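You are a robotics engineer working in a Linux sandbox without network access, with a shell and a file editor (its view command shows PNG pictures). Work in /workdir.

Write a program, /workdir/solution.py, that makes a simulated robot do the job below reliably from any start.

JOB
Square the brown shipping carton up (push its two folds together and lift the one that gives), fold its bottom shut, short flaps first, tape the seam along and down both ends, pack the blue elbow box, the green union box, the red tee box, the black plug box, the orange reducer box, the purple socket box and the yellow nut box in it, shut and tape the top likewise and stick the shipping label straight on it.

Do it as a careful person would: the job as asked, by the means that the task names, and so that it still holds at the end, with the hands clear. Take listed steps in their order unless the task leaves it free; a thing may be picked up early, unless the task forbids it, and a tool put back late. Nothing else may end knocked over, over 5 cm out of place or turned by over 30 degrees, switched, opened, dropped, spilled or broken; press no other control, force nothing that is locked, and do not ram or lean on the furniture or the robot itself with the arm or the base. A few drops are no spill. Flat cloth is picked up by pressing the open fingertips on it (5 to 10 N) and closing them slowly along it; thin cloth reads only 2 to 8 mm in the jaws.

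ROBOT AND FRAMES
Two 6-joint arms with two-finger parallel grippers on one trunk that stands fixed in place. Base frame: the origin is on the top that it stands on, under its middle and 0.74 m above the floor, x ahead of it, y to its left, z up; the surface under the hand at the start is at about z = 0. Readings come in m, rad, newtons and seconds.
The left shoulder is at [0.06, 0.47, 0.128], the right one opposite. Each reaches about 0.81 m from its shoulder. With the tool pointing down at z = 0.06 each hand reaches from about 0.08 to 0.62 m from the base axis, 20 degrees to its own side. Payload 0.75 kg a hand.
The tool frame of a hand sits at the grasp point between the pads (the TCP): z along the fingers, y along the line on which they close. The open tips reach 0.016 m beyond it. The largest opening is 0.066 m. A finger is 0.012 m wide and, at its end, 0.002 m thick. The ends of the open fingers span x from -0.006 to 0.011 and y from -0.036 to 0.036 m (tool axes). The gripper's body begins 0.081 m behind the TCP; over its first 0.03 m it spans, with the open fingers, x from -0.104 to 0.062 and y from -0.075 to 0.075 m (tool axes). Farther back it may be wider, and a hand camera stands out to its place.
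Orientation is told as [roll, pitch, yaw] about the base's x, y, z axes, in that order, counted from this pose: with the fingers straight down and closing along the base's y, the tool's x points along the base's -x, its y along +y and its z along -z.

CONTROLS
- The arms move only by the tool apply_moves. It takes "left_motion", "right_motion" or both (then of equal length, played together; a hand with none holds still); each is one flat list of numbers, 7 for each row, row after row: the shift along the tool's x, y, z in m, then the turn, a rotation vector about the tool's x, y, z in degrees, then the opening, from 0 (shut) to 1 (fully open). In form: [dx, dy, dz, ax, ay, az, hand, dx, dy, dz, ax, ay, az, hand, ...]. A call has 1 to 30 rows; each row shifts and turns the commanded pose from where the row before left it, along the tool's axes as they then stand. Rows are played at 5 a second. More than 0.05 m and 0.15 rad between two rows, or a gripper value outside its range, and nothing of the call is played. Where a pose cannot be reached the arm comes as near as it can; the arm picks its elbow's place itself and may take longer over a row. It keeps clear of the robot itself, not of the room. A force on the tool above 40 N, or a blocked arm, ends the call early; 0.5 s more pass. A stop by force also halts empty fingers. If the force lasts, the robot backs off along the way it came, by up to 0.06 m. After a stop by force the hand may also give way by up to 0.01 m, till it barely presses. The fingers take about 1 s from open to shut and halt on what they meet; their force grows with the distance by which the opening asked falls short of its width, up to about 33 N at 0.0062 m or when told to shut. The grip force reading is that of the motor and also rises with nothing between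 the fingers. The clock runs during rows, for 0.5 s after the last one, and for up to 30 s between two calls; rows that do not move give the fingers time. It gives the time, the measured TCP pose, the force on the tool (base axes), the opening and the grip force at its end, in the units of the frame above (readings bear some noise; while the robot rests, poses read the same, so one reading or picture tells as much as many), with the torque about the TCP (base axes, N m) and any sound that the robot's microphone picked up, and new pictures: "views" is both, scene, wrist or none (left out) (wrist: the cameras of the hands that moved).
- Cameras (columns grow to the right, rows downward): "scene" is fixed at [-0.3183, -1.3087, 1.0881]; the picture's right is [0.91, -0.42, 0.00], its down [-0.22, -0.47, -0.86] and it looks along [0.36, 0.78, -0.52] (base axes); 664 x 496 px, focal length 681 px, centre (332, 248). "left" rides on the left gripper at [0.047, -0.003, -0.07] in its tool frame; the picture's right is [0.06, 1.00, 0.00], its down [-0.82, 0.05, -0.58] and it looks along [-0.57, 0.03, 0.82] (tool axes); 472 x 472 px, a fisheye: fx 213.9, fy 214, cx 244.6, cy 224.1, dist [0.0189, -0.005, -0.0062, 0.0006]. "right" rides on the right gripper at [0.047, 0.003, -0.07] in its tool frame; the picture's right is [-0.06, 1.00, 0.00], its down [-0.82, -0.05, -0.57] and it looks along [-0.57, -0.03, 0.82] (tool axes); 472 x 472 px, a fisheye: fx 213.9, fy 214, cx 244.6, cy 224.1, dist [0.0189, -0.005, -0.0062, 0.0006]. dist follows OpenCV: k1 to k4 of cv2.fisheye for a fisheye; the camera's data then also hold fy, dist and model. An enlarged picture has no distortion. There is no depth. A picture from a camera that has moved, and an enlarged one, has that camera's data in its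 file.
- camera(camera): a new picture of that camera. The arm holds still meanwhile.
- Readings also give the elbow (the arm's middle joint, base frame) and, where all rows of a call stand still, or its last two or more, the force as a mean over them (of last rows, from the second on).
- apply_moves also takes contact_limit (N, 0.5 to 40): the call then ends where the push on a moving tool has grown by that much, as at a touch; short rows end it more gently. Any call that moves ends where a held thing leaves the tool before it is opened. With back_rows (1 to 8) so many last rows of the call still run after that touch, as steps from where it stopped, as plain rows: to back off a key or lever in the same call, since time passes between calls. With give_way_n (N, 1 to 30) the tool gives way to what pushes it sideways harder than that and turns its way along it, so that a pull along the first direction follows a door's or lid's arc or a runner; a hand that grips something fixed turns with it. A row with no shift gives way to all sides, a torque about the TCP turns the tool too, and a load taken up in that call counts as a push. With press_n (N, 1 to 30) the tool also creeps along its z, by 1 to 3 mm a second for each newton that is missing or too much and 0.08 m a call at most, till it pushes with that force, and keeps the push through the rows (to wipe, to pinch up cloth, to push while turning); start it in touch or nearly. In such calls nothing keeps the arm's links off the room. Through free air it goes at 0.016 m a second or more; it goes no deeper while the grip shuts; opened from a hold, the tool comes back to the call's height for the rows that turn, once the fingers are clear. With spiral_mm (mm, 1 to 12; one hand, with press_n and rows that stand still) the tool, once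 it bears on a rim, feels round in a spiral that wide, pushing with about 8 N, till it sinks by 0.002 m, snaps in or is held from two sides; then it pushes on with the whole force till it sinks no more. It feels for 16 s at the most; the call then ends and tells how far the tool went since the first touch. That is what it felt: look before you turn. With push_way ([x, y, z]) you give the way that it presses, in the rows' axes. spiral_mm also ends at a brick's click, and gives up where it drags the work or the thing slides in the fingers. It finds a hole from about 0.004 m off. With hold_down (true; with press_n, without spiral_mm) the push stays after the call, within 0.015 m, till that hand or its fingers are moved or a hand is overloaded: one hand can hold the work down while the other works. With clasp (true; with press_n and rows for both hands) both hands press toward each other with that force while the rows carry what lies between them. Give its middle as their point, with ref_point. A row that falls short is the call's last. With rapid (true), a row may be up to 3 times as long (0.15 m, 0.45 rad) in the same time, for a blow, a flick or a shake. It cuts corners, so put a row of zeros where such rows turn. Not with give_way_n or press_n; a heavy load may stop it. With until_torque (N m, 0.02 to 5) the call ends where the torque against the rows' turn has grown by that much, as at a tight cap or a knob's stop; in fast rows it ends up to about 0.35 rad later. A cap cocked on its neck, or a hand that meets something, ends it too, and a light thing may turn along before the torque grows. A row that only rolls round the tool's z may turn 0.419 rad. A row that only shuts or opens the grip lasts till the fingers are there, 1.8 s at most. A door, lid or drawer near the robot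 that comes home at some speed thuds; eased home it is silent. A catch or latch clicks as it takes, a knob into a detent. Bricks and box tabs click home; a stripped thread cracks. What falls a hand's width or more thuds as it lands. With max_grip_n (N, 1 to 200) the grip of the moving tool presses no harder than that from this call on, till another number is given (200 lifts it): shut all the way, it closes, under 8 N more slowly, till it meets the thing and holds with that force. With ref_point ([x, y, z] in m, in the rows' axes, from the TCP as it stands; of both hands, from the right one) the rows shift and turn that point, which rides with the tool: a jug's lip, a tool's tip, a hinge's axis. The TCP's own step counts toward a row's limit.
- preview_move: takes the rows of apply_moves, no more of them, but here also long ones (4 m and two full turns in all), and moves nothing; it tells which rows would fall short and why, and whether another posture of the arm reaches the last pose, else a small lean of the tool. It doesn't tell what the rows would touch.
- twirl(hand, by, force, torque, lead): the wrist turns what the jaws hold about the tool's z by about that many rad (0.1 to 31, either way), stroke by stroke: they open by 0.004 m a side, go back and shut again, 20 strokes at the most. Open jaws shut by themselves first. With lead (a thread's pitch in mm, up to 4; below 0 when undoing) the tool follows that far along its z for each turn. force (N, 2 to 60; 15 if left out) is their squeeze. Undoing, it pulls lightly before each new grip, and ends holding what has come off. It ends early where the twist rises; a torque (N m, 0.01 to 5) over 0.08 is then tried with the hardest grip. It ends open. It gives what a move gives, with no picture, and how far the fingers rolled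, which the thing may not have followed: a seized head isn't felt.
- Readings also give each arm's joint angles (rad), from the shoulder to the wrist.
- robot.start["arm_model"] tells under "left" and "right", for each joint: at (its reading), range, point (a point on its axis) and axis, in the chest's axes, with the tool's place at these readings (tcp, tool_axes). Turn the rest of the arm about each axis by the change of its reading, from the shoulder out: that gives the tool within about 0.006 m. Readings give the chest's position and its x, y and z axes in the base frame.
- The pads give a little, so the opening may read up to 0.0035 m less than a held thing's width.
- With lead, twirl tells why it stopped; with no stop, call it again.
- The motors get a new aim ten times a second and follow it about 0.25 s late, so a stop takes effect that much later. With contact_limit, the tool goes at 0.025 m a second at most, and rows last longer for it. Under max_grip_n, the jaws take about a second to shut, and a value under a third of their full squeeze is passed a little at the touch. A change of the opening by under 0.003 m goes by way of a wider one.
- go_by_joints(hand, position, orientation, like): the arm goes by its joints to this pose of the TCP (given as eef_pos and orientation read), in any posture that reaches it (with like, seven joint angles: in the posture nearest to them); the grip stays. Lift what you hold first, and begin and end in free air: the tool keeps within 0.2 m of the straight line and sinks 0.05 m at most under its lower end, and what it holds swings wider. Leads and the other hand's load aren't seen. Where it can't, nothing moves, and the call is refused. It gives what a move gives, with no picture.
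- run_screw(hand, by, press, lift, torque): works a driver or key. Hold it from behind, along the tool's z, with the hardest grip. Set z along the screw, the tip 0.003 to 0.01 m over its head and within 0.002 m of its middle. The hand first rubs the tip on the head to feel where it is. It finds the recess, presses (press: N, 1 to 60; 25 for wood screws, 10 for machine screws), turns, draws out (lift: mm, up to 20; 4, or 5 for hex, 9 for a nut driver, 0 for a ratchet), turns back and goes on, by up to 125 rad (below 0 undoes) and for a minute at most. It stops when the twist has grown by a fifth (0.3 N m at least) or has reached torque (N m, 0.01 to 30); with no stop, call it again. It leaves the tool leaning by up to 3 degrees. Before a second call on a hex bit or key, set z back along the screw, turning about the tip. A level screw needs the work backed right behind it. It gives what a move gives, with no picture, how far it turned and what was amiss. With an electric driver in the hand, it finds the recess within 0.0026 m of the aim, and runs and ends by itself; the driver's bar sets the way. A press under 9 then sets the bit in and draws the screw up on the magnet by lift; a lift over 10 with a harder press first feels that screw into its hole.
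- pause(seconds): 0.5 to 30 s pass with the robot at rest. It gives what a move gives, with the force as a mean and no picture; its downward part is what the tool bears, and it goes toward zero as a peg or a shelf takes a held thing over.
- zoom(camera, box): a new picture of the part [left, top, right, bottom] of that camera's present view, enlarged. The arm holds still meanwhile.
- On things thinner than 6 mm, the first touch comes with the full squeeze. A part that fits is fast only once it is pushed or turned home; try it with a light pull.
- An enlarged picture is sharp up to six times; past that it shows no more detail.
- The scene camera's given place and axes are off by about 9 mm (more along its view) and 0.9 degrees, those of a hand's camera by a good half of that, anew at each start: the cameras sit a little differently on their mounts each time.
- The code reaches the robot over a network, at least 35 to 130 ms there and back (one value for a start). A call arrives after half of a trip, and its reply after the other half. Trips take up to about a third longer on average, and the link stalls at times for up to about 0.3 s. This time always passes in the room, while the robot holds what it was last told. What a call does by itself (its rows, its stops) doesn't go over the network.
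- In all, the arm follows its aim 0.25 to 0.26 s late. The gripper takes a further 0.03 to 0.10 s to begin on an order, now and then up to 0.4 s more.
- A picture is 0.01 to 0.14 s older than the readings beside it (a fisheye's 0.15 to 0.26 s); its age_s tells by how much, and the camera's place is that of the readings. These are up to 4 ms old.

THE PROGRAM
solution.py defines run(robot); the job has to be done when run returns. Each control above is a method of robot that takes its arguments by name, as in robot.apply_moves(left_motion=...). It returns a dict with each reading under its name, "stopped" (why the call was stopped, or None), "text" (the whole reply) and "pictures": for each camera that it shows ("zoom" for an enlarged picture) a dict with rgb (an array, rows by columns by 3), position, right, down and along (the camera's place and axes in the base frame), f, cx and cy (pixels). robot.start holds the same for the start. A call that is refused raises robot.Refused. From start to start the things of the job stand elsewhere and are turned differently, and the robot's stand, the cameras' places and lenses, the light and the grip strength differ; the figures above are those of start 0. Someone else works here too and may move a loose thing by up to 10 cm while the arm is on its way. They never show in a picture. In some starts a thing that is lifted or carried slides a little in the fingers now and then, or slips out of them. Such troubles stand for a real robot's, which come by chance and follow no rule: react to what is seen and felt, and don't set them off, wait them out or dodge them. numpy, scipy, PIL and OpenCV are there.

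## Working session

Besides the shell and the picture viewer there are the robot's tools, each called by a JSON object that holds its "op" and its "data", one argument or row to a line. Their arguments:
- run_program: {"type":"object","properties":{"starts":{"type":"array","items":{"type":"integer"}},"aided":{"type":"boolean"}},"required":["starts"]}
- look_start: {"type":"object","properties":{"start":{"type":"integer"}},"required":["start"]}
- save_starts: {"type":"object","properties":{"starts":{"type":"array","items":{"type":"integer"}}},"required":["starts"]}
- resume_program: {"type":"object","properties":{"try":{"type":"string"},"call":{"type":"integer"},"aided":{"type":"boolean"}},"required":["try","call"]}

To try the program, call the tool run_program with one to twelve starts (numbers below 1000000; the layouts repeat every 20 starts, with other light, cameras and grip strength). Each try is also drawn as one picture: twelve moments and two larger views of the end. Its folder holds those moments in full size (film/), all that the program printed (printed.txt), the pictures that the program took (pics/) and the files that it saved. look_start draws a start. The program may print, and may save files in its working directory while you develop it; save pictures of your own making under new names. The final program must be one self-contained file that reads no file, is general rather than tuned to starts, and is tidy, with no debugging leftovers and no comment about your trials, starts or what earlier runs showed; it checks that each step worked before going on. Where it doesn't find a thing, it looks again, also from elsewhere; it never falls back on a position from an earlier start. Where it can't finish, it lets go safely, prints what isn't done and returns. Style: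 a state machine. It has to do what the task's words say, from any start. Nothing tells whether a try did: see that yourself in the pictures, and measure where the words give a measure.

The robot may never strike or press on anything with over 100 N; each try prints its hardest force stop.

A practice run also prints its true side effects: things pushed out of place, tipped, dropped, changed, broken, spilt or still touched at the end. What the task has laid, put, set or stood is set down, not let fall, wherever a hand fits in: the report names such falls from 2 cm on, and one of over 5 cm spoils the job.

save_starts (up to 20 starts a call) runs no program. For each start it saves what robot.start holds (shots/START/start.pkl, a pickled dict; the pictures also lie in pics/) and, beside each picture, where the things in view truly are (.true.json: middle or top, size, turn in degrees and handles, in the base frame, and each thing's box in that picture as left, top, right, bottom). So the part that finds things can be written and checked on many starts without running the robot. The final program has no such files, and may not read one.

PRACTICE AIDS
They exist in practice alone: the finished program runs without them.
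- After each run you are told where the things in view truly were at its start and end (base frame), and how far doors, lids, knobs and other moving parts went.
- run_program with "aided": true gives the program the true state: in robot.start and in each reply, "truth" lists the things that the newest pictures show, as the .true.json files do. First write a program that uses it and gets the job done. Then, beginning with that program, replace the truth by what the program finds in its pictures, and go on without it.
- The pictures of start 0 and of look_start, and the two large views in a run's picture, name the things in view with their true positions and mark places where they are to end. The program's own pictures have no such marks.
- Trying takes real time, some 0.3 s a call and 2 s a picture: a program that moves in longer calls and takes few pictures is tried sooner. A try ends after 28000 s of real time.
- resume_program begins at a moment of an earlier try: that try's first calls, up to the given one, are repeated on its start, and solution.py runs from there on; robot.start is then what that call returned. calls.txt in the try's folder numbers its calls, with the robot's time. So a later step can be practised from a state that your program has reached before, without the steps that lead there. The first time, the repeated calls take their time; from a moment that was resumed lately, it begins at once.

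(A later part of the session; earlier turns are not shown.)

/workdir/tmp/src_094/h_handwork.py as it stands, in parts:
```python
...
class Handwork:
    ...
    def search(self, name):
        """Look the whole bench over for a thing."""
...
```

```bash
cd /workdir && cat src/h_handwork.py src/y_job.py
```

```text
# ---------------------------------------------------------------- what all the skills share

BENCH_MIDDLE = np.array([0.3, 0.0, 0.0])


def vantage(target, azimuth, pitch, distance, roll=0.0, opening=FULL_OPENING):
    """The pose from which a hand's camera sees a point just clear of the fingers."""
    sight = heading(azimuth, pitch)
    R = rot(sight * roll * DEG) @ frame(sight, heading(azimuth + 90)) @ turn(1, 15 * DEG)
    return Pose(target - distance * sight - R @ CAMERA_AT["left"], R, opening)


def rolled(R, flip):
    return R @ HALF_ROLL if flip else R


class Script:
    """Named stages of poses for one or both hands."""

    def __init__(self, arms, stages, variants):
        self.arms, self.stages, self.variants = arms, stages, variants

    def run(self, *names, step=0.012, slack=None, must=True):
        """Play stages; slack is how far a hand may be held back at the end of each before it counts as jammed."""
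        for name in names:
            paths = {h: stages[name] for h, stages in self.stages.items() if stages.get(name)}
            self.arms.follow(step=step, must=must, **paths)
            for h in paths:
                if slack and norm(self.arms.held_back(h)) > slack:
                    self.arms.learn_from_jam(h)
                    raise Trouble(f"the {h} hand jammed at '{name}'")

    def press(self, name, limit):
        """Play a stage of both hands, its end in short steps, until one is held back that far. Tells whether none was."""
        paths = {h: stages[name] for h, stages in self.stages.items()}
        steps = [{h: path[:-2] for h, path in paths.items()}]
        steps += [{h: [between(path[k - 1], path[k], share)] for h, path in paths.items()} for k in (-2, -1) for share in (0.5, 1)]
        for step in steps:
            self.arms.follow(step=0.01, **step)
            if max(norm(self.arms.held_back(h)) for h in paths) > limit + 0.005 * (step is steps[-1]):
                return False
        return True


class Handwork:
    def __init__(self, robot):
        self.robot, self.belief = robot, Belief()
        self.arms = Arms(robot, self.belief)
        self.eyes = Eyes(robot, self.arms)

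    def open_to(self, openings):
        changed = {h: opening for h, opening in openings.items()
                   if abs(opening - self.arms.opening[h]) > 0.001 and not self.belief.held_by(h)}
        if changed:
            self.arms.grip(**changed)

    def go(self, choices):
        """Travel to the first poses of the choices. An idle arm that is in the way steps aside."""
        self.open_to({h: choice.option[1][0].opening for h, choice in choices.items()})
        pace = 0.6 if "gun" in self.belief.holder or "label" in self.belief.holder else 1.0
        goals = {h: choice.start for h, choice in choices.items()}
        for h, choice in choices.items():
            if OTHER[h] not in choices:
                room = Room(self.arms, h)
                if ball_gaps(room.balls(choice.postures, choice.openings), room.other).min() < 0.05:
                    self.rest(OTHER[h])
        try:
            self.arms.travel(pace, **goals)
        except NoPath:
            self.rest(*HANDS)
            self.arms.travel(pace, **goals)

    def rest(self, *hands):
        """Bring hands out of the way, each over its own side of the bench."""
        for h in hands:
            spots = [(0.01 * k, [Pose(np.array([x, y * SIDE[h], z]), turn(1, -lean * DEG) @ FINGERS_DOWN, self.arms.opening[h])])
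                     for k, (z, x, y, lean) in enumerate(itertools.product((0.24, 0.3), (0.36, 0.3), (0.42, 0.36), (20, 45)))]
            choice = self.arms.choose({h: spots}, other=False)[h]
            self.arms.travel(0.6 if self.belief.held_by(h) else 1.0, **{h: choice.start})

    def face(self, target, hands, attempt=0, distance=0.3, pitch=45):
        """Turn hand cameras on a point, from another side at each attempt."""
        options = {}
        for h in hands:
            bearing = azimuth_of(target - SHOULDER[h]) + (0, 30, -30, 55)[attempt % 4] * SIDE[h]
            options[h] = [(abs(aside) / 200 + abs(steeper) / 150 + abs(share - 1),
                           [vantage(target, bearing + aside, min(88, pitch + steeper), share * distance)])
                          for aside in (0, -25, 25, -55, 55) for steeper in (0, 15, -15, 35) for share in (1, 0.8, 1.2)]
        self.go(self.arms.choose(options, other=False))

    def glance(self, name, hands, guesses=()):
        """Look at a thing from where the hands are, and with the scene camera."""
        radius = 0.24 if name in ("carton", "gun") else 0.14
        views = [self.eyes.look(h) for h in hands] + [self.eyes.close_up(self.belief.pose(name)[0], radius)]
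        return self.eyes.study(views, guesses=guesses)

    def inspect(self, name, hands=HANDS, guesses=(), pitch=45):
        """Step back and look a thing over; if it does not show, look from elsewhere."""
        for attempt in range(4):
            target = self.belief.pose(name)[0]
            self.face(target + 0.3 * target[2] * Z, hands, attempt, pitch=pitch)
            match = self.glance(name, hands, guesses)
            if match.confirms(name):
                return match
            self.eyes.tumbled.add(name)
            if name != "carton" and attempt and self.search(name):
                return self.glance(name, hands)
        raise Trouble(f"the {name} is not to be seen")

    def search(self, name):
        """Look the whole bench over for a thing."""
        spots = [np.array([x, y, 0.0]) for y in (0.38, 0.15, -0.2, -0.42) for x in (0.08, 0.25, 0.48)]
        usual = self.belief.pose(name)[0] if name in self.belief else np.array([0.3, 0.35 if name in BOXES else -0.3, 0])
        if self.seen(name, "scene"):
            return True
        for spot in sorted(spots, key=lambda spot: norm(spot - usual)):
            hand = "left" if spot[1] > 0 else "right"
            hand = OTHER[hand] if self.belief.held_by(hand) else hand
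            try:
                self.face(spot, [hand], pitch=60)
            except Trouble:
                continue
            if self.seen(name, hand):
                return True
        return False

    def seen(self, name, camera):
        views = [self.eyes.look(camera)]
        return self.eyes.seek(name, views) and self.eyes.study(views).confirms(name)

    def options(self, maker, variants):
        """Options for Arms.choose from a maker of stages; the two hands' stages are padded to equal length."""
        if not all(variants.values()):
            raise NoWay("there is no way to choose from")
        made = {h: [(cost, maker(h, *variant), variant) for cost, *variant in variants[h]] for h in variants}
        samples = [made[h][0][1] for h in made]
        lengths = {name: max(len(stages.get(name, ())) for stages in samples) for name in max(samples, key=len)}

        def flatten(stages):
            poses = []
            for name, length in lengths.items():
                poses += stages.get(name, [])
                poses += poses[-1:] * (length - len(stages.get(name, ())))
            return poses

        return {h: [(cost, flatten(stages), variant) for cost, stages, variant in made[h]] for h in made}

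    def score(self, maker, variants, ignore=(), touch=()):
        """How well the best of the variants suits the arms; -1 if none does."""
        try:
            return min(choice.score for choice in self.arms.choose(self.options(maker, variants), ignore, touch, False).values())
        except Trouble:
            return -1

    def easiest(self, maker, alternatives, ignore=(), touch=()):
        return max(alternatives, key=lambda variants: self.score(maker, variants, ignore, touch))

    def script(self, maker, variants):
        return Script(self.arms, {h: maker(h, *variant) for h, variant in variants.items()}, variants)

    def prepare(self, name, maker, variants, ignore=(), touch=None):
        """Choose how the hands work on a thing, go to the first poses, and aim anew after a last look.

        The maker gives a hand's stages for a variant; variants lists (cost, *variant) for each hand.
        """
        for _ in range(4):
            choices = self.arms.choose(self.options(maker, variants), ignore, touch or [name], other=False)
            self.go(choices)
            if self.glance(name, list(variants)).doubts(name):
                self.glance(name, list(variants))
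            if name in self.eyes.unsure and name not in self.belief.holder:
                self.inspect(name, list(variants))
                continue
            script = self.script(maker, {h: choice.option[2] for h, choice in choices.items()})
            if all(steps_between(choice.option[1][0], script.stages[h]["hover"][0], 0.02, 8 * DEG) == 1
                   for h, choice in choices.items()):
                return script
        raise Trouble(f"the {name} does not stay in one place")

    def withdraw(self, hand, distance=0.07):
        """Draw a hand back from whatever it is at, by the first way that the arm can go."""
        pose = self.arms.pose(hand)
        back = -pose.R[:, 2]
        ways = [Z, back + 0.7 * Z] if self.belief.held_by(hand) else [back + 0.7 * Z, Z, back]
        if self.belief.held_by(hand) == "gun" and self.arms.limit_margin(hand, self.arms.posture(hand)) < 0.06:
            ways.insert(0, Z + unit(SHOULDER[hand] - pose.p) * FLAT)
        for share, way in itertools.product((1, 0.5), ways):
            try:
                return self.arms.follow(must=False, **{hand: [Pose(pose.p + share * distance * unit(way))]})
            except Trouble:
                continue
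        return False

    def bear_down(self, hands, depth, least=0.012):
        """Lower fingertips that are near a surface until their aim lies this deep in it."""
        for _ in range(4):
            lacking = {h: depth - self.arms.held_back(h)[2] for h in hands}
            if max(abs(value) for value in lacking.values()) < 0.0013:
                return
            self.arms.follow(step=0.004, **{h: [Pose(self.arms.pose(h).p - np.clip(value, -least, least) * Z)]
                                            for h, value in lacking.items()})


# ---------------------------------------------------------------- the job

class Job(Labelling):
    """A state machine: each state does one step, checks it, and names the next state."""

    TRIES = 5
    ROUNDS = collections.defaultdict(lambda: 8, fold=24, recover=60)

    def __init__(self, robot):
        super().__init__(robot)
        self.state = self.resumed = "survey"
        self.failures, self.rounds = collections.Counter(), collections.Counter()
        self.side, self.taped, self.dropped = "bottom", set(), set()
        self.packed, self.goal_place = self.eyes.stowed, WORK_PLACE
        self.gun_home = self.gun_left_at = None
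        self.cramped, self.edge_hop = False, 0.011
        self.open_steps = ["square the carton", "fold the bottom", "tape the bottom", "pack the boxes",
                           "fold the top", "tape the top", "stick the label on straight and flat"]

    def tick_off(self, step):
        if step in self.open_steps:
            self.open_steps.remove(step)

    def do_survey(self):
        self.survey()
        return "make_room"

    def do_make_room(self):
        self.goal_place = self.choose_place(("fold", "tape"), False)
        self.make_room()
        return "square"

    def do_square(self):
        if self.belief["carton"][SKEW] < SQUARE_ENOUGH * DEG:
            self.square()
        return "stand_up"

    def do_stand_up(self):
        if abs(self.belief["carton"][4]) > 10 * DEG:
            self.suit_lying_carton()
            self.stand_up()
        self.tick_off("square the carton")
        return "fold"

    def do_fold(self):
        if self.folded():
            self.tick_off(f"fold the {self.side}")
            self.suit_carton_to("tape")
            return "take_gun"
        self.suit_carton_to("fold", "tape")
        self.fold_next()
        return "fold"

    def do_take_gun(self):
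        self.pick_gun()
        return "tape"

    def do_tape(self):
        if "gun" not in self.belief.holder:
            return "take_gun"
        self.tape()
        self.taped.add(self.side)
        return "return_gun"

    def do_return_gun(self):
        if "gun" not in self.belief.holder:
            self.pick_gun()
        self.put_gun_back()
        if not self.gun_is_home() and self.rounds[self.task()] < 3:
            return "return_gun"
        return "check_tape" if self.side in self.taped else "fold"

    def do_check_tape(self):
        if self.tape_holds():
            self.tick_off(f"tape the {self.side}")
        elif self.failures[self.task()] < 2:
            self.taped.discard(self.side)
            self.eyes.sealed = False
            raise Trouble("the tape has gaps", then="fold")
        return "turn_over" if self.side == "bottom" else "take_label"

    def do_turn_over(self):
        if not self.upright():
            self.suit_carton_to("turn")
            self.goal_place = self.choose_place(("fold", "tape", "pack"), True, (1, -1))
            self.carry_carton(self.goal_place, (1, -1))
            return "turn_over"
        self.side, self.eyes.sealed = "top", False
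        self.eyes.floors = (0, CARTON_FLOOR, CARTON_FLOOR + BOX_SIZE[2])
        return "splay"

    def do_splay(self):
        self.suit_carton_to("fold", "tape", "pack")
        self.bend_long(-85, SPLAYED, hold=10)
        if self.folds()[0].max() > -30:
            raise Trouble("the long flaps do not stay open")
        self.rest("right")
        return "pack"

    def do_pack(self):
        name = next((name for name in BOXES if name not in self.packed), None)
        if name is None:
            self.tick_off("pack the boxes")
            self.belief.absent.update(BOXES)
            return "fold"
        if not self.in_carton(name):
            self.pack_box(name)
        if self.in_carton(name):
            self.packed.append(name)
        return "pack"

    def do_reopen(self):
        """The left hand has found no way into the carton: see to its flaps and its place anew."""
        if self.belief.held_by("left"):
            self.park_box(self.belief.held_by("left"), self.carton_plots())
        self.expect_flaps(SPLAYED, SPLAYED, 0, doubt=10)
        self.inspect("carton")
        self.suit_carton_to("pack", "fold")
        return "splay"

    def do_take_label(self):
        self.pick_label()
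        return "stick_label"

    def do_stick_label(self):
        if "label" in self.belief.holder:
            self.stick_label()
        return "smooth_label"

    def do_smooth_label(self):
        if "label" in self.eyes.unsure:
            self.inspect("label")
        self.smooth_label()
        askew, lifted = self.label_faults()
        if lifted > 0.005 and self.rounds[self.task()] < 3:
            return "smooth_label"
        if askew < 8 and lifted < 0.008:
            self.tick_off("stick the label on straight and flat")
        return "finish"

    def do_finish(self):
        self.rest(*HANDS)
        return "done"

    def do_recover(self):
        """Get the hands clear after trouble, and doubt what they may have pushed."""
        if "carton" in self.belief:
            self.belief.loosen("carton", carton_noise(0.005, 3))
            self.eyes.unsure.add("carton")
        for h in HANDS:
            if not self.belief.held_by(h) and self.arms.width(h) > self.arms.opening[h] + 0.0015:
                self.arms.grip(**{h: min(FULL_OPENING, self.arms.width(h) + 0.015)})
        for h in HANDS:
            if Room(self.arms, h).gaps(self.arms.posture(h))[0] < 0.03:
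                self.withdraw(h)
        return self.resumed

    def do_give_up(self):
        """Lay down what the hands hold, and take them away."""
        for hand in HANDS:
            with contextlib.suppress(Trouble, self.robot.Refused):
                if self.belief.held_by(hand) == "gun":
                    self.put_gun_back()
                elif self.belief.held_by(hand) in BOXES:
                    self.park_box(self.belief.held_by(hand), self.carton_plots())
            with contextlib.suppress(Trouble, self.robot.Refused):
                if self.belief.held_by(hand):
                    self.lay_down(self.belief.held_by(hand), hand)
        for hand in HANDS:
            with contextlib.suppress(Trouble, self.robot.Refused):
                self.rest(hand)
        return "done"

    def task(self):
        return self.state, self.side, len(self.packed)

    def lose(self, name):
        """A thing has fallen; it may lie anywhere, any way up."""
        self.belief.let_go(name, JUST_FOUND)
        self.belief[name][2] = min(self.belief[name][2], 0.03)
        self.dropped.add(name)
        self.eyes.unsure.add(name)
        self.eyes.tumbled.add(name)

    def after(self, trouble):
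        """The state that follows trouble."""
        print(f"{self.state}: {trouble}")
        if isinstance(trouble, Slipped):
            self.lose(trouble.name)
        if self.state == "recover":
            return self.resumed
        self.cramped = isinstance(trouble, NoWay) and self.state in ("fold", "splay", "tape")
        self.failures[self.task()] += 1
        if not isinstance(trouble, (NoWay, Slipped)):
            self.arms.shun_postures()
        tries = self.TRIES * (2 if self.state == "fold" else 1)
        self.resumed = self.retry_from(trouble) if self.failures[self.task()] < tries else "give_up"
        return "recover"

    def retry_from(self, trouble):
        no_way = isinstance(trouble, NoWay)
        if self.state == "tape" and "gun" in self.belief.holder:
            return "return_gun"
        if self.state == "square" and no_way and self.belief["carton"][SKEW] < STILL_FLAT * DEG:
            return "make_room"
        if self.state == "pack" and no_way and self.belief.held_by("left"):
            return "reopen"
        return getattr(trouble, "then", None) or self.state

    def step(self):
        self.rounds[self.task()] += 1
        if self.rounds[self.task()] > self.ROUNDS[self.state]:
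            self.state = "give_up"
        try:
            if "carton" in self.eyes.unsure and self.state not in ("survey", "recover", "return_gun", "give_up"):
                self.inspect("carton", [h for h in HANDS if not self.belief.held_by(h)], self.eyes.doubts)
            following = getattr(self, "do_" + self.state)()
            if self.state != "recover":
                self.arms.shunned.clear()
            self.state = following
        except (Trouble, self.robot.Refused, np.linalg.LinAlgError) as trouble:
            self.state = self.after(trouble)

    def run(self):
        while self.state != "done":
            self.step()
        print("Not done: " + ", ".join(self.open_steps) if self.open_steps else "The carton is packed, sealed and labelled.")


def run(robot):
    Job(robot).run()
```

```bash
cd /workdir && cat tmp/st3.py; python3 tmp/st3.py 094 2>&1 | cut -c1-220 | head -70
```

```text
import glob,re,sys
for run in sys.argv[1:]:
  for d in sorted(glob.glob('/workdir/runs/%s_*'%run)):
    rows=[];cur=None;pend=''
    try: L=open(d+'/log.txt')
    except: continue
    for l in L:
        m=re.search(r' (\w+) +roller\[([^\]]*)\] rot\[([^\]]*)\]',l)
        if 'heard' in l: pend+=('S' if 'snap' in l else '')+('r' if 'rip' in l else '')
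        if '  cover' in l and cur is not None: cur['cover']=l.split('cover')[1].strip()
        if not m: continue
        st=m[1]; p=[int(x) for x in m[2].split()]; r=[int(x) for x in m[3].split()]
        if st=='lower' and (cur is None or 'climb' in cur): cur={'n':0}; rows.append(cur); cur['z']=re.search(r'TRUE \[[^\]]* (\d+)\]',l)[1]
        if cur is not None:
            cur[st]=(p,r,pend); cur['n']+=st=='down'
        pend=''
    for c in rows:
        print(d[-2:],c['z'].rjust(3),' '.join(f"{k[:2]}{c[k][0][0]:5d},{c[k][0][1]:3d},{c[k][0][2]:3d}/{c[k][1][1]:2d}{c[k][2]:2s}" for k in ('along','over','tilt','meet','down','off') if k in c),c['n'],c.get('cover'))
61 126 al  -87,  6, 15/ 2r  ov -121,  7,  7/-18r  ti -158,  2, -3/-35   me -131,  2,-12/-51   do -128,  3,-34/-54r  of -150,  5,-31/-43   1 [1. 1. 1.]
61  54 al  -93,  5, 10/ 2r  ov -125,  2,  4/-18r  ti -157,  0, -5/-35   me -132, -2,-13/-51   do -131, -1,-39/-53r  of -151,  1,-37/-43   1 [1. 1. 1.]
65 126 al  -85, -1, 13/ 2r  ov -120,  0,  7/-18r  ti -156, -1, -3/-35   me -132, -2,-13/-50   do -126, -3,-34/-54r  of -148, -1,-29/-43   1 [1. 1. 1.]
65  52 al  -88,  5, 11/ 2r  ov -123,  4,  5/-18r  ti -158,  2, -4/-35   me -133,  0,-11/-51   do -131, -1,-34/-54r  of -146,  4,-28/-43   1 [1. 1. 1.]
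66 126 al  -81,  5, 12/ 2r  ov -119,  6,  6/-17r  ti -154,  3, -5/-34   me -128,  0,-13/-50   do -126, -1,-37/-53r  of -146,  3,-33/-43   1 [1. 1. 1.]
66  52 al  -82,  2, 11/ 1r  ov -119,  2,  5/-19r  ti -152,  1, -2/-36   me -128, -1, -8/-52   do -127, -1,-31/-54r  of -144,  2,-32/-44   1 [1. 1. 1.]
67 126 al  -86, -4, 15/ 2r  ov -120,  0,  9/-17r  ti -154, -1,  2/-34   me -128, -6, -9/-50   do -127, -2,-35/-52r  of -150,  2,-30/-41   1 [1. 1. 1.]
68 126 al  -86,  4, 12/ 3r  ov -119,  6,  6/-17r  ti -152,  4, -5/-34   me -126,  1,-15/-50   do -127, -3,-37/-53r  of -147,  2,-31/-43   1 [1. 1. 1.]
68  52 al  -83,  1, 11/ 1r  ov -121,  1,  4/-17r  ti -151, -4, -4/-34   me -128, -5,-15/-49   do -126, -3,-40/-52r  of -146,  1,-35/-41r  1 [1. 1. 1.]
70 126 al  -84, -1, 13/ 2r  ov -121, -2,  7/-16r  ti -153, -4, -4/-34   me -126, -5,-12/-50   do -127, -6,-37/-53r  of -147, -1,-33/-42   1 [1. 1. 1.]
70  52 al  -87, -2, 11/ 2r  ov -120, -1,  3/-17r  ti -153, -2, -4/-35   me -129, -4,-15/-50   do -127, -2,-37/-52r  of -146,  0,-32/-42   1 [1. 1. 1.]
71 126 al  -91, -1, 15/ 3r  ov -119,  1,  8/-18r  ti -158, -2, -3/-34   me -132, -1,-15/-50   do -128, -4,-36/-53r  of -149,  0,-32/-43   1 [1. 1. 1.]
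71  54 al  -85,  1, 11/ 2r  ov -118,  2,  4/-17r  ti -151, -2, -4/-34   me -125, -2,-14/-50   do -124, -3,-38/-52r  of -146,  1,-37/-41   1 [1. 1. 1.]
72 126 al  -86, 16, 12/ 2Sr ov -117, 21,  6/-19   ti -155, 18, -1/-35   me -136, 16,-12/-51   do  -90, 18, 13/-71   of -127, 19, -5/-53   3 [0.52 1.   0.  ]
72 126 al  -83, 14, 12/ 1r  ov -117, 22,  7/-18   ti -155, 19, -2/-35   me -156, 24,-32/-41   do -129, 24,-31/-54   of -158, 31,-38/-40   3 [0.95 1.   0.  ]
72 126 al  -82, 16, 12/ 1r  ov -116, 22,  7/-18r  ti -153, 20, -1/-35   me -156, 27,-34/-41   do -129, 26,-31/-54   of -159, 32,-37/-40   3 [0.95 1.   0.  ]
72  52 al  -82, 10, 11/ 0r  ov -119, 10,  5/-19r  ti -156,  8,  2/-36   me -132,  8,  3/-51   do  -87, 10, 15/-72S  of -122,  9,  4/-54   3 [1. 1. 0.]
72  52 al  -82,  8, 11/ 1r  ov -118, 10,  5/-19r  ti -154,  8,  1/-36   me -128,  7, -2/-52   do  -93, 10, 12/-69   of -125,  6,  1/-51r  2 [1. 1. 0.]
72  52 al  -84, 24, 13/ 1S  ov -121, 16,  5/-18   ti -154, 16,  2/-36   me -129, 16,  0/-51   do  -92, 13, 14/-68r  of -127, 13, -1/-51   2 [1. 1. 0.]
73 126 al  -88,  7, 13/ 3r  ov -118,  8,  6/-17r  ti -153,  7, -2/-34   me -127,  5,-12/-50   do -127,  3,-36/-53r  of -146,  6,-32/-42   1 [1. 1. 1.]
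73  53 al  -82,  0, 10/ 2r  ov -115,  2,  5/-17r  ti -148, -2, -4/-34   me -123, -4,-12/-49r  do -123, -2,-40/-50r  of -143,  2,-36/-40   1 [1. 1. 1.]
74 126 al  -87,  5, 12/ 2r  ov -118,  4,  5/-18r  ti -155,  2, -7/-34   me -127,  2,-14/-50   do -127,  0,-43/-52r  of -158,  5,-43/-37   1 [1. 1. 1.]
74  52 al  -85,  1, 11/ 3r  ov -119,  1,  5/-17r  ti -149, -4, -5/-34r  me -125, -2,-14/-49   do -126, -4,-43/-51r  of -157,  4,-46/-37   1 [1. 1. 1.]
76 126 al  -85,  8, 12/ 2r  ov -119,  9,  5/-18   ti -154,  7, -6/-35   me -128,  5,-14/-51   do -127,  6,-36/-54r  of -142, 10,-30/-44   1 [1. 1. 1.]
76  52 al  -82,  8, 11/ 1r  ov -121, -2,  6/-17r  ti -154, -4, -1/-35   me -130, -4,-10/-50   do -129, -4,-30/-54r  of -145, -2,-27/-43   1 [1. 1. 1.]
77 126 al  -86,  4, 12/ 2r  ov -119,  8,  5/-17r  ti -153,  6, -4/-34   me -127,  5,-12/-50   do -127,  2,-37/-53r  of -147,  6,-33/-42   1 [1. 1. 1.]
77  52 al  -82,  7, 12/ 2r  ov -117,  5,  6/-17r  ti -148,  3, -3/-35   me -123,  2,-12/-50   do -123,  0,-38/-53r  of -143,  6,-31/-41   1 [1. 1. 1.]
```

```bash
cd /workdir && python3 tmp/st2.py 094 2>&1 | cut -c1-220 | head -60; grep -n "SLIDING_LAG" -n src/*.py; sed -n '/def sliding/,/def square/p' src/k_squaring.py | head -120
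```

```text
094_start61 126 sti 126,  5,-41 cli 113, 13, 21 edg  69,  5, 14 ['tear'] [1. 1. 1.]
094_start61  54 sti 125,  4,-41 cli 111, 18, 21 edg  70,  6, 11 ['tear'] [1. 1. 1.]
094_start65 126 sti 127,  6,-40 cli 115, 12, 24 edg  70,  0, 14 ['tear'] [1. 1. 1.]
094_start65  52 sti 127, 14,-39 cli 110, 23, 23 edg  72,  9, 11 ['tear'] [1. 1. 1.]
094_start66 126 sti 128,  1,-44 cli 121, 12, 18 edg  73,  0, 12 ['tear'] [1. 1. 1.]
094_start66  52 sti 128,  7,-40 cli 120, 21, 23 edg  76,  6, 12 ['tear'] [1. 1. 1.]
094_start67 126 sti 128,  2,-43 cli 118, 11, 20 edg  73,  3, 16 ['tear'] [1. 1. 1.]
094_start68 126 sti 127,  4,-43 cli 116, 11, 20 edg  73,  3, 12 ['tear'] [1. 1. 1.]
094_start68  52 sti 127,  0,-43 cli 118, 12, 21 edg  74,  0, 12 ['tear'] [1. 1. 1.]
094_start70 126 sti 129,  1,-42 cli 118,  9, 21 edg  71, -4, 13 ['tear'] [1. 1. 1.]
094_start70  52 sti 126,  3,-41 cli 114, 22, 21 edg  73,  5, 11 ['tear'] [1. 1. 1.]
094_start71 126 sti 127,  2,-44 cli 116, 10, 19 edg  68,  6, 15 ['tear'] [1. 1. 1.]
094_start71  54 sti 127,  2,-42 cli 113, 21, 19 edg  70,  3, 12 ['tear'] [1. 1. 1.]
094_start72 126 sti 127, 10,-37 cli 107, 18, 26 edg  70, 15, 12 ['along'] [0.52 1.   0.  ]
094_start72 126 sti 127,  7,-36 cli 108, 14, 29 edg  74, 16, 12 ['tear'] [0.95 1.   0.  ]
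094_start72 126 sti 126, 10,-38 cli 105, 14, 24 edg  72, 10, 12 ['tear'] [0.95 1.   0.  ]
094_start72  52 sti 127, 14,-35 cli 110, 25, 28 edg  73,  8, 11 ['down'] [1. 1. 0.]
094_start72  52 sti 127,  9,-37 cli 109, 19, 26 edg  72,  8, 11 ['leave'] [1. 1. 0.]
094_start72  52 sti 127,  9,-34 cli 107, 21, 28 edg  70, 21, 13 ['along', 'leave'] [1. 1. 0.]
094_start73 126 sti 127,  3,-43 cli 120, 14, 20 edg  69,  5, 13 ['tear'] [1. 1. 1.]
094_start73  53 sti 126,  3,-46 cli 114, 23, 19 edg  70,  1, 12 ['tear'] [1. 1. 1.]
094_start74 126 sti 126,  9,-43 cli 119, 17, 16 edg  69,  2, 12 ['tear'] [1. 1. 1.]
094_start74  52 sti 127,  7,-44 cli 117, 17, 15 edg  70,  0, 12 ['tear'] [1. 1. 1.]
094_start76 126 sti 127,  7,-42 cli 114, 15, 18 edg  73,  6, 11 ['tear'] [1. 1. 1.]
094_start76  52 sti 126,  3,-43 cli 118, 11, 22 edg  76,  5, 12 ['tear'] [1. 1. 1.]
094_start77 126 sti 128,  2,-43 cli 116,  9, 21 edg  72,  2, 12 ['tear'] [1. 1. 1.]
094_start77  52 sti 127,  4,-40 cli 114, 19, 24 edg  72, 12, 12 ['tear'] [1. 1. 1.]
src/k_squaring.py:5:POP_FORCE, WRIST_YIELD, SLIDING_LAG = 23.0, 0.45, 0.008
src/k_squaring.py:86:        top, beyond = 2 * CARD + 0.001, 1 + SLIDING_LAG / max(0.005, norm((goal - start) * [1, 1, 0.105 * DEG]))
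    def sliding(self, hand, lean, roll, goal):
        start = place_of(self.belief["carton"])

        def at(t, z):
            place = start + t * (goal - start)
            R = turn(2, place[2] * DEG) @ turn(1, -lean * SIDE[hand] * DEG) @ turn(2, roll * DEG) @ FINGERS_DOWN
            return tip_pose(placed(np.array([-0.105 * SIDE[hand], 0, z]), place), R, 0.03)

        top, beyond = 2 * CARD + 0.001, 1 + SLIDING_LAG / max(0.005, norm((goal - start) * [1, 1, 0.105 * DEG]))
        return {"hover": [at(0, 0.08)], "down": [at(0, 0.03), at(0, top)],
                "slide": [at(t, top) for t in (0.5, beyond, 1)], "leave": [at(1, 0.08)]}

    def slide_flat(self, goal):
        """Drag the flat carton with both hands' fingertips pressed on it."""
        arms = self.arms
        variants = [(abs(lean - 15) / 100, lean, roll, goal) for lean in (15, 0, 25) for roll in (0, 180, 90, -90)]
        script = self.prepare("carton", self.sliding, dict.fromkeys(HANDS, variants))
        script.run("down")
        self.bear_down(HANDS, 0.0035)
        sunk = {h: arms.pose(h).p[2] - script.stages[h]["down"][-1].p[2] for h in HANDS}
        state = self.belief["carton"]
        way = norm(goal[:2] - state[:2])
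        self.belief.loosen("carton", carton_noise(0.005 + 0.1 * way, 3))
        state[[0, 1, 3]] = goal * [1, 1, DEG]
        arms.follow(step=0.01, **{h: [shifted(pose, sunk[h] * Z) for pose in script.stages[h]["slide"]] for h in HANDS})
        script.run("leave", step=0.025)
        self.inspect("carton")

    def make_room(self):
        """Carry boxes aside and slide the flat carton to where both of its folds can be reached."""
        for slides_left in (3, 2, 1, 0):
            goal = self.flat_place()
            self.clear_boxes(self.flat_plots(goal) + self.work_plots())
            if not slides_left or norm((place_of(self.belief["carton"]) - goal) / [0.01, 0.008, 4]) < 1:
                return
            self.slide_flat(goal)

    FLIPS = dict.fromkeys(HANDS, [(0, False), (0, True)])

    def squaring(self, hand, flip, state=None, bench=0.0):
        """The left fingertips stand as a stop at one fold; the right ones push the other fold and lift it."""
        state = self.belief["carton"] if state is None else state
        u = heading(state[3] / DEG)
        left_fold = state[:3] * FLAT - (LENGTH + WIDTH * np.cos(state[SKEW])) / 2 * u + bench * Z
        pivot = left_fold + (LENGTH - 0.007) * u
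        R = rolled(frame(heading(state[3] / DEG + 90 - 90 * SIDE[hand], 55), -u), flip)

        def at(origin, along, z):
            return tip_pose(origin + along * u + z * Z, R, 0.0)

        def arc(radius, angles):
            return [at(pivot, radius * np.cos(a * DEG), radius * np.sin(a * DEG)) for a in angles]

        if hand == "left":
            over = arc(LENGTH + 0.001, 180 - np.linspace(0, OVERFOLD, 9))
            return {"hover": [at(left_fold, -0.012, 0.07)], "down": [at(left_fold, -0.008, 0.02), at(left_fold, -0.008, 0.0)],
                    "over": over[1:-1], "farther": over[-1:], "back": over[-2::-1], "leave": [at(left_fold, -0.035, 0.07), at(left_fold, -0.03, 0.15)]}
        fold, skew = pivot + WIDTH * np.cos(state[SKEW]) * u, state[SKEW] / DEG
        lifting = arc(0.143, np.linspace(max(30, skew - 12), RAISED, 5))
        on_edge, on_wall = lifting[-1], arc(0.128, [RAISED])[0]
        hover, *down = at(fold, 0.025, 0.07), at(fold, 0.025, 0.02), at(fold, 0.025, 0.0)
        if skew > HALF_OPEN:
            hover, down = shifted(lifting[0], 0.06 * u + 0.04 * Z), [shifted(lifting[0], 0.02 * u)]
        return {"hover": [hover], "down": down, "pop": [at(fold, -0.012, 0.013), at(fold, -0.018, 0.053)][:2 * (skew < STILL_FLAT)],
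                "raise": lifting, "prop": [shifted(on_wall, 0.05 * u), on_wall], "over": [], "farther": [], "back": [],
                "away": [shifted(on_edge, 0.015 * Z), shifted(on_edge, 0.05 * u + 0.015 * Z)],
                "leave": [shifted(on_edge, 0.06 * u + 0.04 * Z)]}

    def expect_lying(self, left_fold, skew, doubt):
        """The carton lies on its front wall, opened to about this angle."""
        belief = self.belief
        yaw = belief["carton"][3]

        def state(angle):
            return lying_carton(left_fold + (LENGTH + WIDTH * np.cos(angle * DEG)) / 2 * heading(yaw / DEG), yaw, angle * DEG)

        belief.set("carton", state(skew), np.r_[carton_noise(0.004, 2, 0.5, [0.5] * 4, 0.3, 0.001), np.full(4, 0.01)])
        belief.stretch("carton", (state(skew + doubt) - state(skew - doubt)) / 2)
        self.eyes.doubts = [state(angle) for angle in (2, 25, 50, RAISED)]
        return state

    def pop(self, left_fold):
        """Feel for the right fold, push it toward the left one and lift it, at one height after another."""
        arms, u = self.arms, heading(self.belief["carton"][3] / DEG)
        origin = arms.pose("right").p + arms.held_back("right")[2] * Z

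        def move(*places):
            arms.follow(step=0.005, right=[Pose(origin - along * u + z * Z) for along, z in places])
            return arms.held_back("right")

        free = move((0.004, 0.011), (0.008, 0.008)) @ u
        for touch in np.arange(0.012, 0.042, 0.004):
            yielded = move((touch, 0.008)) @ u - free
            if yielded > 0.003:
                break
        touch -= yielded
        for height in (0.0085, 0.0102, 0.0068, 0.005):
            move((touch - 0.012, height + 0.003), (touch - 0.012, height), (touch, height))
            push, rise, more = 0.008, 0.005, 0.0
            for _ in range(3):
                push, rise = push + more, rise + WRIST_YIELD * more
                sunk = -move((touch + push, height + rise))[2]
                more = min(0.026 - push, (POP_FORCE - arms.reply["right_contact_force"] @ u) / 1000)
                if more < 0.002:
                    break
                rise = sunk
            move(*((touch + push + on, height + rise + up) for on, up in ((0.001, 0.012), (0.003, 0.028), (0.006, 0.04))))
            lying = self.expect_lying(left_fold, 18, 5)
            self.glance("carton", ["right"], guesses=[lying(9), tipped(lying(2), 3), tipped(lying(2), 6)])
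            if self.belief["carton"][SKEW] > STILL_FLAT * DEG:
                return
            move((touch + 0.003, height + 0.01), (touch - 0.006, height + 0.002))
            self.expect_lying(left_fold, 2, 1)
        raise Trouble("the fold did not give")

    def square(self):
```

```bash
cd /workdir && ls runs | cut -c1-3 | uniq | tail -20 | tr '\n' ' '; python3 tmp/st3.py 085 086 087 088 089 090 091 092 093 2>&1 | python3 -c "
import sys,re
rows=[]
for l in sys.stdin:
    m=re.search(r'me *(-?\d+), *(-?\d+), *(-?\d+)/',l)
    if m: rows.append((int(m[3]),l.rstrip()))
rows.sort()
for z,l in rows[:14]+rows[-12:]: print(l[:7],l[50:200])
print(len(rows))
"
```

```text
076 077 078 079 080 081 082 083 084 085 086 087 088 089 090 091 092 093 094 moc 38  52  ti -149,  7,-12/-35   me -131,  4,-23/-48   do -132,  5,-52/-49Sr of -168, 10,-63/-38   1 None
49  54  ti -157,  4,-11/-34   me -132,  4,-20/-50   do -132,  0,-46/-50r  of -155,  3,-43/-40   1 [0.95 0.57 1.  ]
42  52  ti -158, -6, -8/-35r  me -133, -9,-16/-50   do -132, -8,-42/-52r  of -152, -3,-38/-42   1 [1. 1. 1.]
42 126  ti -151,  1, -9/-35   me -127,  1,-16/-51   do -125,  1,-44/-53r  of -146,  3,-40/-42   1 [1. 1. 1.]
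45  55  ti -161, -8, -8/-34   me -134, -9,-16/-51   do -131, -8,-40/-54r  of -150, -4,-32/-43   1 [0.95 0.57 1.  ]
45  55  ti -161, -8, -9/-35   me -135, -9,-16/-51   do -131, -7,-40/-54r  of -153, -5,-35/-43r  1 [0.95 0.57 1.  ]
59  56  ti -156, -2, -8/-34   me -129, -1,-16/-50   do -128, -1,-42/-52r  of -148,  1,-37/-41   1 [1. 1. 1.]
59 126  ti -156, -1, -8/-34   me -132, -3,-16/-50   do -126, -6,-37/-53r  of -148, -3,-33/-43   1 [1. 1. 1.]
38  52  ti -156,-13, -7/-34   me -132,-15,-15/-50   do  543,-146,-67/-98S  of -171,-11,-58/-40   2 [1. 1. 1.]
58 126  ti -154, -2, -6/-35r  me -128, -3,-15/-50   do -126, -2,-36/-54r  of -147,  1,-35/-43   1 [1. 1. 1.]
44 126  ti -160, -7, -4/-34   me -133,-11,-14/-50   do -126, -8,-35/-54r  of -151, -5,-33/-43   1 [1. 1. 1.]
45  55  ti -159, -5, -7/-35   me -133, -5,-14/-51   do -131, -6,-39/-54r  of -142,  3,-28/-46r  1 [0.95 0.57 1.  ]
49 126  ti -157, -1, -4/-34   me -129, -2,-14/-51   do -126, -2,-36/-53r  of -147,  1,-32/-43   1 [1. 1. 1.]
40  52  ti -154,-10, -5/-34   me -128,-10,-13/-50   do -128,-10,-38/-52r  of -150, -3,-34/-41   1 [1. 1. 1.]
45  55  ti -159, -5, -7/-35   me -133, -5,-14/-51   do -131, -6,-39/-54r  of -142,  3,-28/-46r  1 [0.95 0.57 1.  ]
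49 126  ti -157, -1, -4/-34   me -129, -2,-14/-51   do -126, -2,-36/-53r  of -147,  1,-32/-43   1 [1. 1. 1.]
40  52  ti -154,-10, -5/-34   me -128,-10,-13/-50   do -128,-10,-38/-52r  of -150, -3,-34/-41   1 [1. 1. 1.]
40 126  ti -150, -3, -4/-34r  me -127, -5,-13/-50   do -126, -5,-41/-52r  of -149,  0,-33/-41   1 [1. 1. 1.]
46 126  ti -159, -2, -3/-34   me -133, -3,-13/-50   do -126, -2,-37/-53r  of -156,  0,-38/-40   1 None
58  52  ti -154, -6, -4/-35r  me -129, -6,-13/-50   do -128, -6,-36/-53r  of -147, -1,-32/-42   1 [1. 1. 1.]
43  55  ti -156, -4, -4/-34   me -131, -7,-12/-51   do -130, -5,-37/-52r  of -152, -5,-34/-42   1 [1. 1. 1.]
45 126  ti -154,  0, -2/-35   me -128,  1,-12/-51   do -126, -1,-35/-54r  of -149,  0,-28/-43   1 [1. 1. 1.]
49  53  ti -155, -8, -3/-34   me -128, -7,-11/-51   do -126, -6,-37/-53r  of -148, -2,-34/-42   1 [1. 1. 1.]
44 126  ti -160, -8, -1/-35   me -133, -8,-10/-51   do -126, -8, -8/-59r  of -139, -9,-15/-48   1 [1.   1.   0.43]
48 126  ti -154,  1, -1/-35   me -127,  0,-10/-50   do -125,  4,-39/-52r  of -154,  8,-37/-39r  1 [1. 1. 1.]
43 126  ti -151, -1, -2/-34   me -126,  1, -8/-51   do -126,  1,-36/-53r  of -146,  2,-31/-42   1 [1. 1. 1.]
23
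```

```bash
cd /workdir && grep -n "along" runs/094_start72/log.txt | cut -c1-260 | head -8; for s in 61 65 66 67 68 70 71 73 74 76 77; do grep -h " along " runs/094_start$s/log.txt | cut -c1-200; done
```

```text
255:#293 t552    along roller[-86  16  12] rot[3 2 0] r[ 1 -3  7] w22 TRUE [305  -1 126] yaw-36.0 tilt90 a87 bB90 fB90 lB90 rB90
320:#360 t700    along roller[-83  14  12] rot[ 3  1 -1] r[ 1 -3  7] w22 TRUE [309  -8 126] yaw-35.0 tilt90 a87 bB90 fB90 lB90
573:#654 t1158    along roller[-82  16  12] rot[3 1 0] r[ 1 -3  8] w22 TRUE [332  -6 126] yaw-40.0 tilt90 a88 bB90 fB90 lB90
831:#959 t1688    along roller[-82  10  11] rot[1 0 1] r[-1 -1  5] w22 TRUE None yaw-41.0 tilt90 a88 bT90 fT90 lT90 rT90
897:#1027 t1821    along roller[-82   8  11] rot[1 1 0] r[-2 -2  5] w22 TRUE None yaw-41.0 tilt90 a88 bT90 fB90 fT90 lT90 rT90
962:#1095 t1963    along roller[-84  24  13] rot[6 1 0] r[ 0 -2  6] w22 TRUE None yaw-41.0 tilt90 a88 bT90 fB90 fT90 lT90 rT90
#264 t509    along roller[-87   6  15] rot[2 2 0] r[ 1 -3 12] w22 TRUE [288 -67 126] yaw-43.0 tilt90 a88 bB88 fB88 lB90 rB90
#561 t1042    along roller[-93   5  10] rot[ 2  2 -1] r[-1 -3  9] w22 TRUE None yaw-50.0 tilt91 a88 bT90 fT90 lT90 rT90
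#282 t523    along roller[-85  -1  13] rot[0 2 0] r[-1 -3 11] w22 TRUE [325 -27 126] yaw-36.0 tilt90 a88 bB89 fB89 lB90 rB90
#572 t1039    along roller[-88   5  11] rot[0 2 0] r[1 0 9] w22 TRUE None yaw-47.0 tilt90 a88 bT90 fT90 lT90 rT90
#265 t514    along roller[-81   5  12] rot[2 2 1] r[ 2 -7 14] w22 TRUE [322 -30 126] yaw-41.0 tilt90 a88 bB90 fB90 lB90 rB90
#601 t1129    along roller[-82   2  11] rot[ 1  1 -1] r[ 2 -4 11] w22 TRUE None yaw-47.0 tilt90 a88 bT90 fT90 lT90 rT90
#327 t639    along roller[-86  -4  15] rot[-2  2  0] r[ 0 -1 10] w22 TRUE [306 -38 126] yaw-33.0 tilt90 a88 bB87 fB88 lB90 rB90
#257 t504    along roller[-86   4  12] rot[1 3 0] r[ 2 -5 11] w22 TRUE [308   1 126] yaw-38.0 tilt90 a87 bB90 fB90 lB90 rB90
#568 t1019    along roller[-83   1  11] rot[ 0  1 -1] r[ 1 -2 11] w22 TRUE None yaw-43.0 tilt90 a88 bT90 fT90 lT90 rT90
#258 t470    along roller[-84  -1  13] rot[0 2 0] r[ 0 -5 12] w22 TRUE [322 -34 126] yaw-39.0 tilt90 a88 bB89 fB89 lB90 rB90
#521 t932    along roller[-87  -2  11] rot[0 2 0] r[ 0 -2  8] w22 TRUE None yaw-48.0 tilt90 a88 bT90 fT90 lT90 rT90
#241 t481    along roller[-91  -1  15] rot[-1  3 -1] r[ 2 -4 12] w22 TRUE [330 -48 126] yaw-42.0 tilt90 a88 bB88 fB88 lB90 rB90
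#524 t983    along roller[-85   1  11] rot[0 2 0] r[ 2 -3 10] w22 TRUE None yaw-52.0 tilt91 aNone bT90 fB89 fT90 lT90 rT90
#346 t610    along roller[-88   7  13] rot[2 3 0] r[ 2 -3 13] w22 TRUE [327 -47 126] yaw-35.0 tilt90 a88 bB89 fB89 lB90 rB90
#682 t1159    along roller[-82   0  10] rot[0 2 0] r[ 1 -1  9] w22 TRUE None yaw-46.0 tilt90 a89 bT90 fB90 fT90 lT90 rT90
#366 t702    along roller[-87   5  12] rot[ 1  2 -1] r[ 1 -3  9] w22 TRUE [330  -1 126] yaw-38.0 tilt90 a90 bB90 fB90 lB90 rB90
#705 t1306    along roller[-85   1  11] rot[0 3 0] r[ 2 -5  9] w22 TRUE None yaw-42.0 tilt90 aNone bT90 fB90 fT90 lT90 rT90
#356 t708    along roller[-85   8  12] rot[1 2 0] r[ 0 -4 10] w22 TRUE [310  41 126] yaw-34.0 tilt90 a90 bB90 fB90 lB90 rB90
#657 t1256    along roller[-82   8  11] rot[1 1 0] r[ 4 -6  9] w22 TRUE None yaw-34.0 tilt90 aNone bT90 fB90 fT90 lT90 rT90
#273 t509    along roller[-86   4  12] rot[1 2 0] r[ 1 -3 11] w22 TRUE [325 -24 126] yaw-36.0 tilt90 a87 bB90 fB90 lB90 rB90
#582 t1049    along roller[-82   7  12] rot[2 2 0] r[ 2 -4 11] w22 TRUE None yaw-49.0 tilt90 a88 bT90 fB90 fT90 lT90 rT90
```

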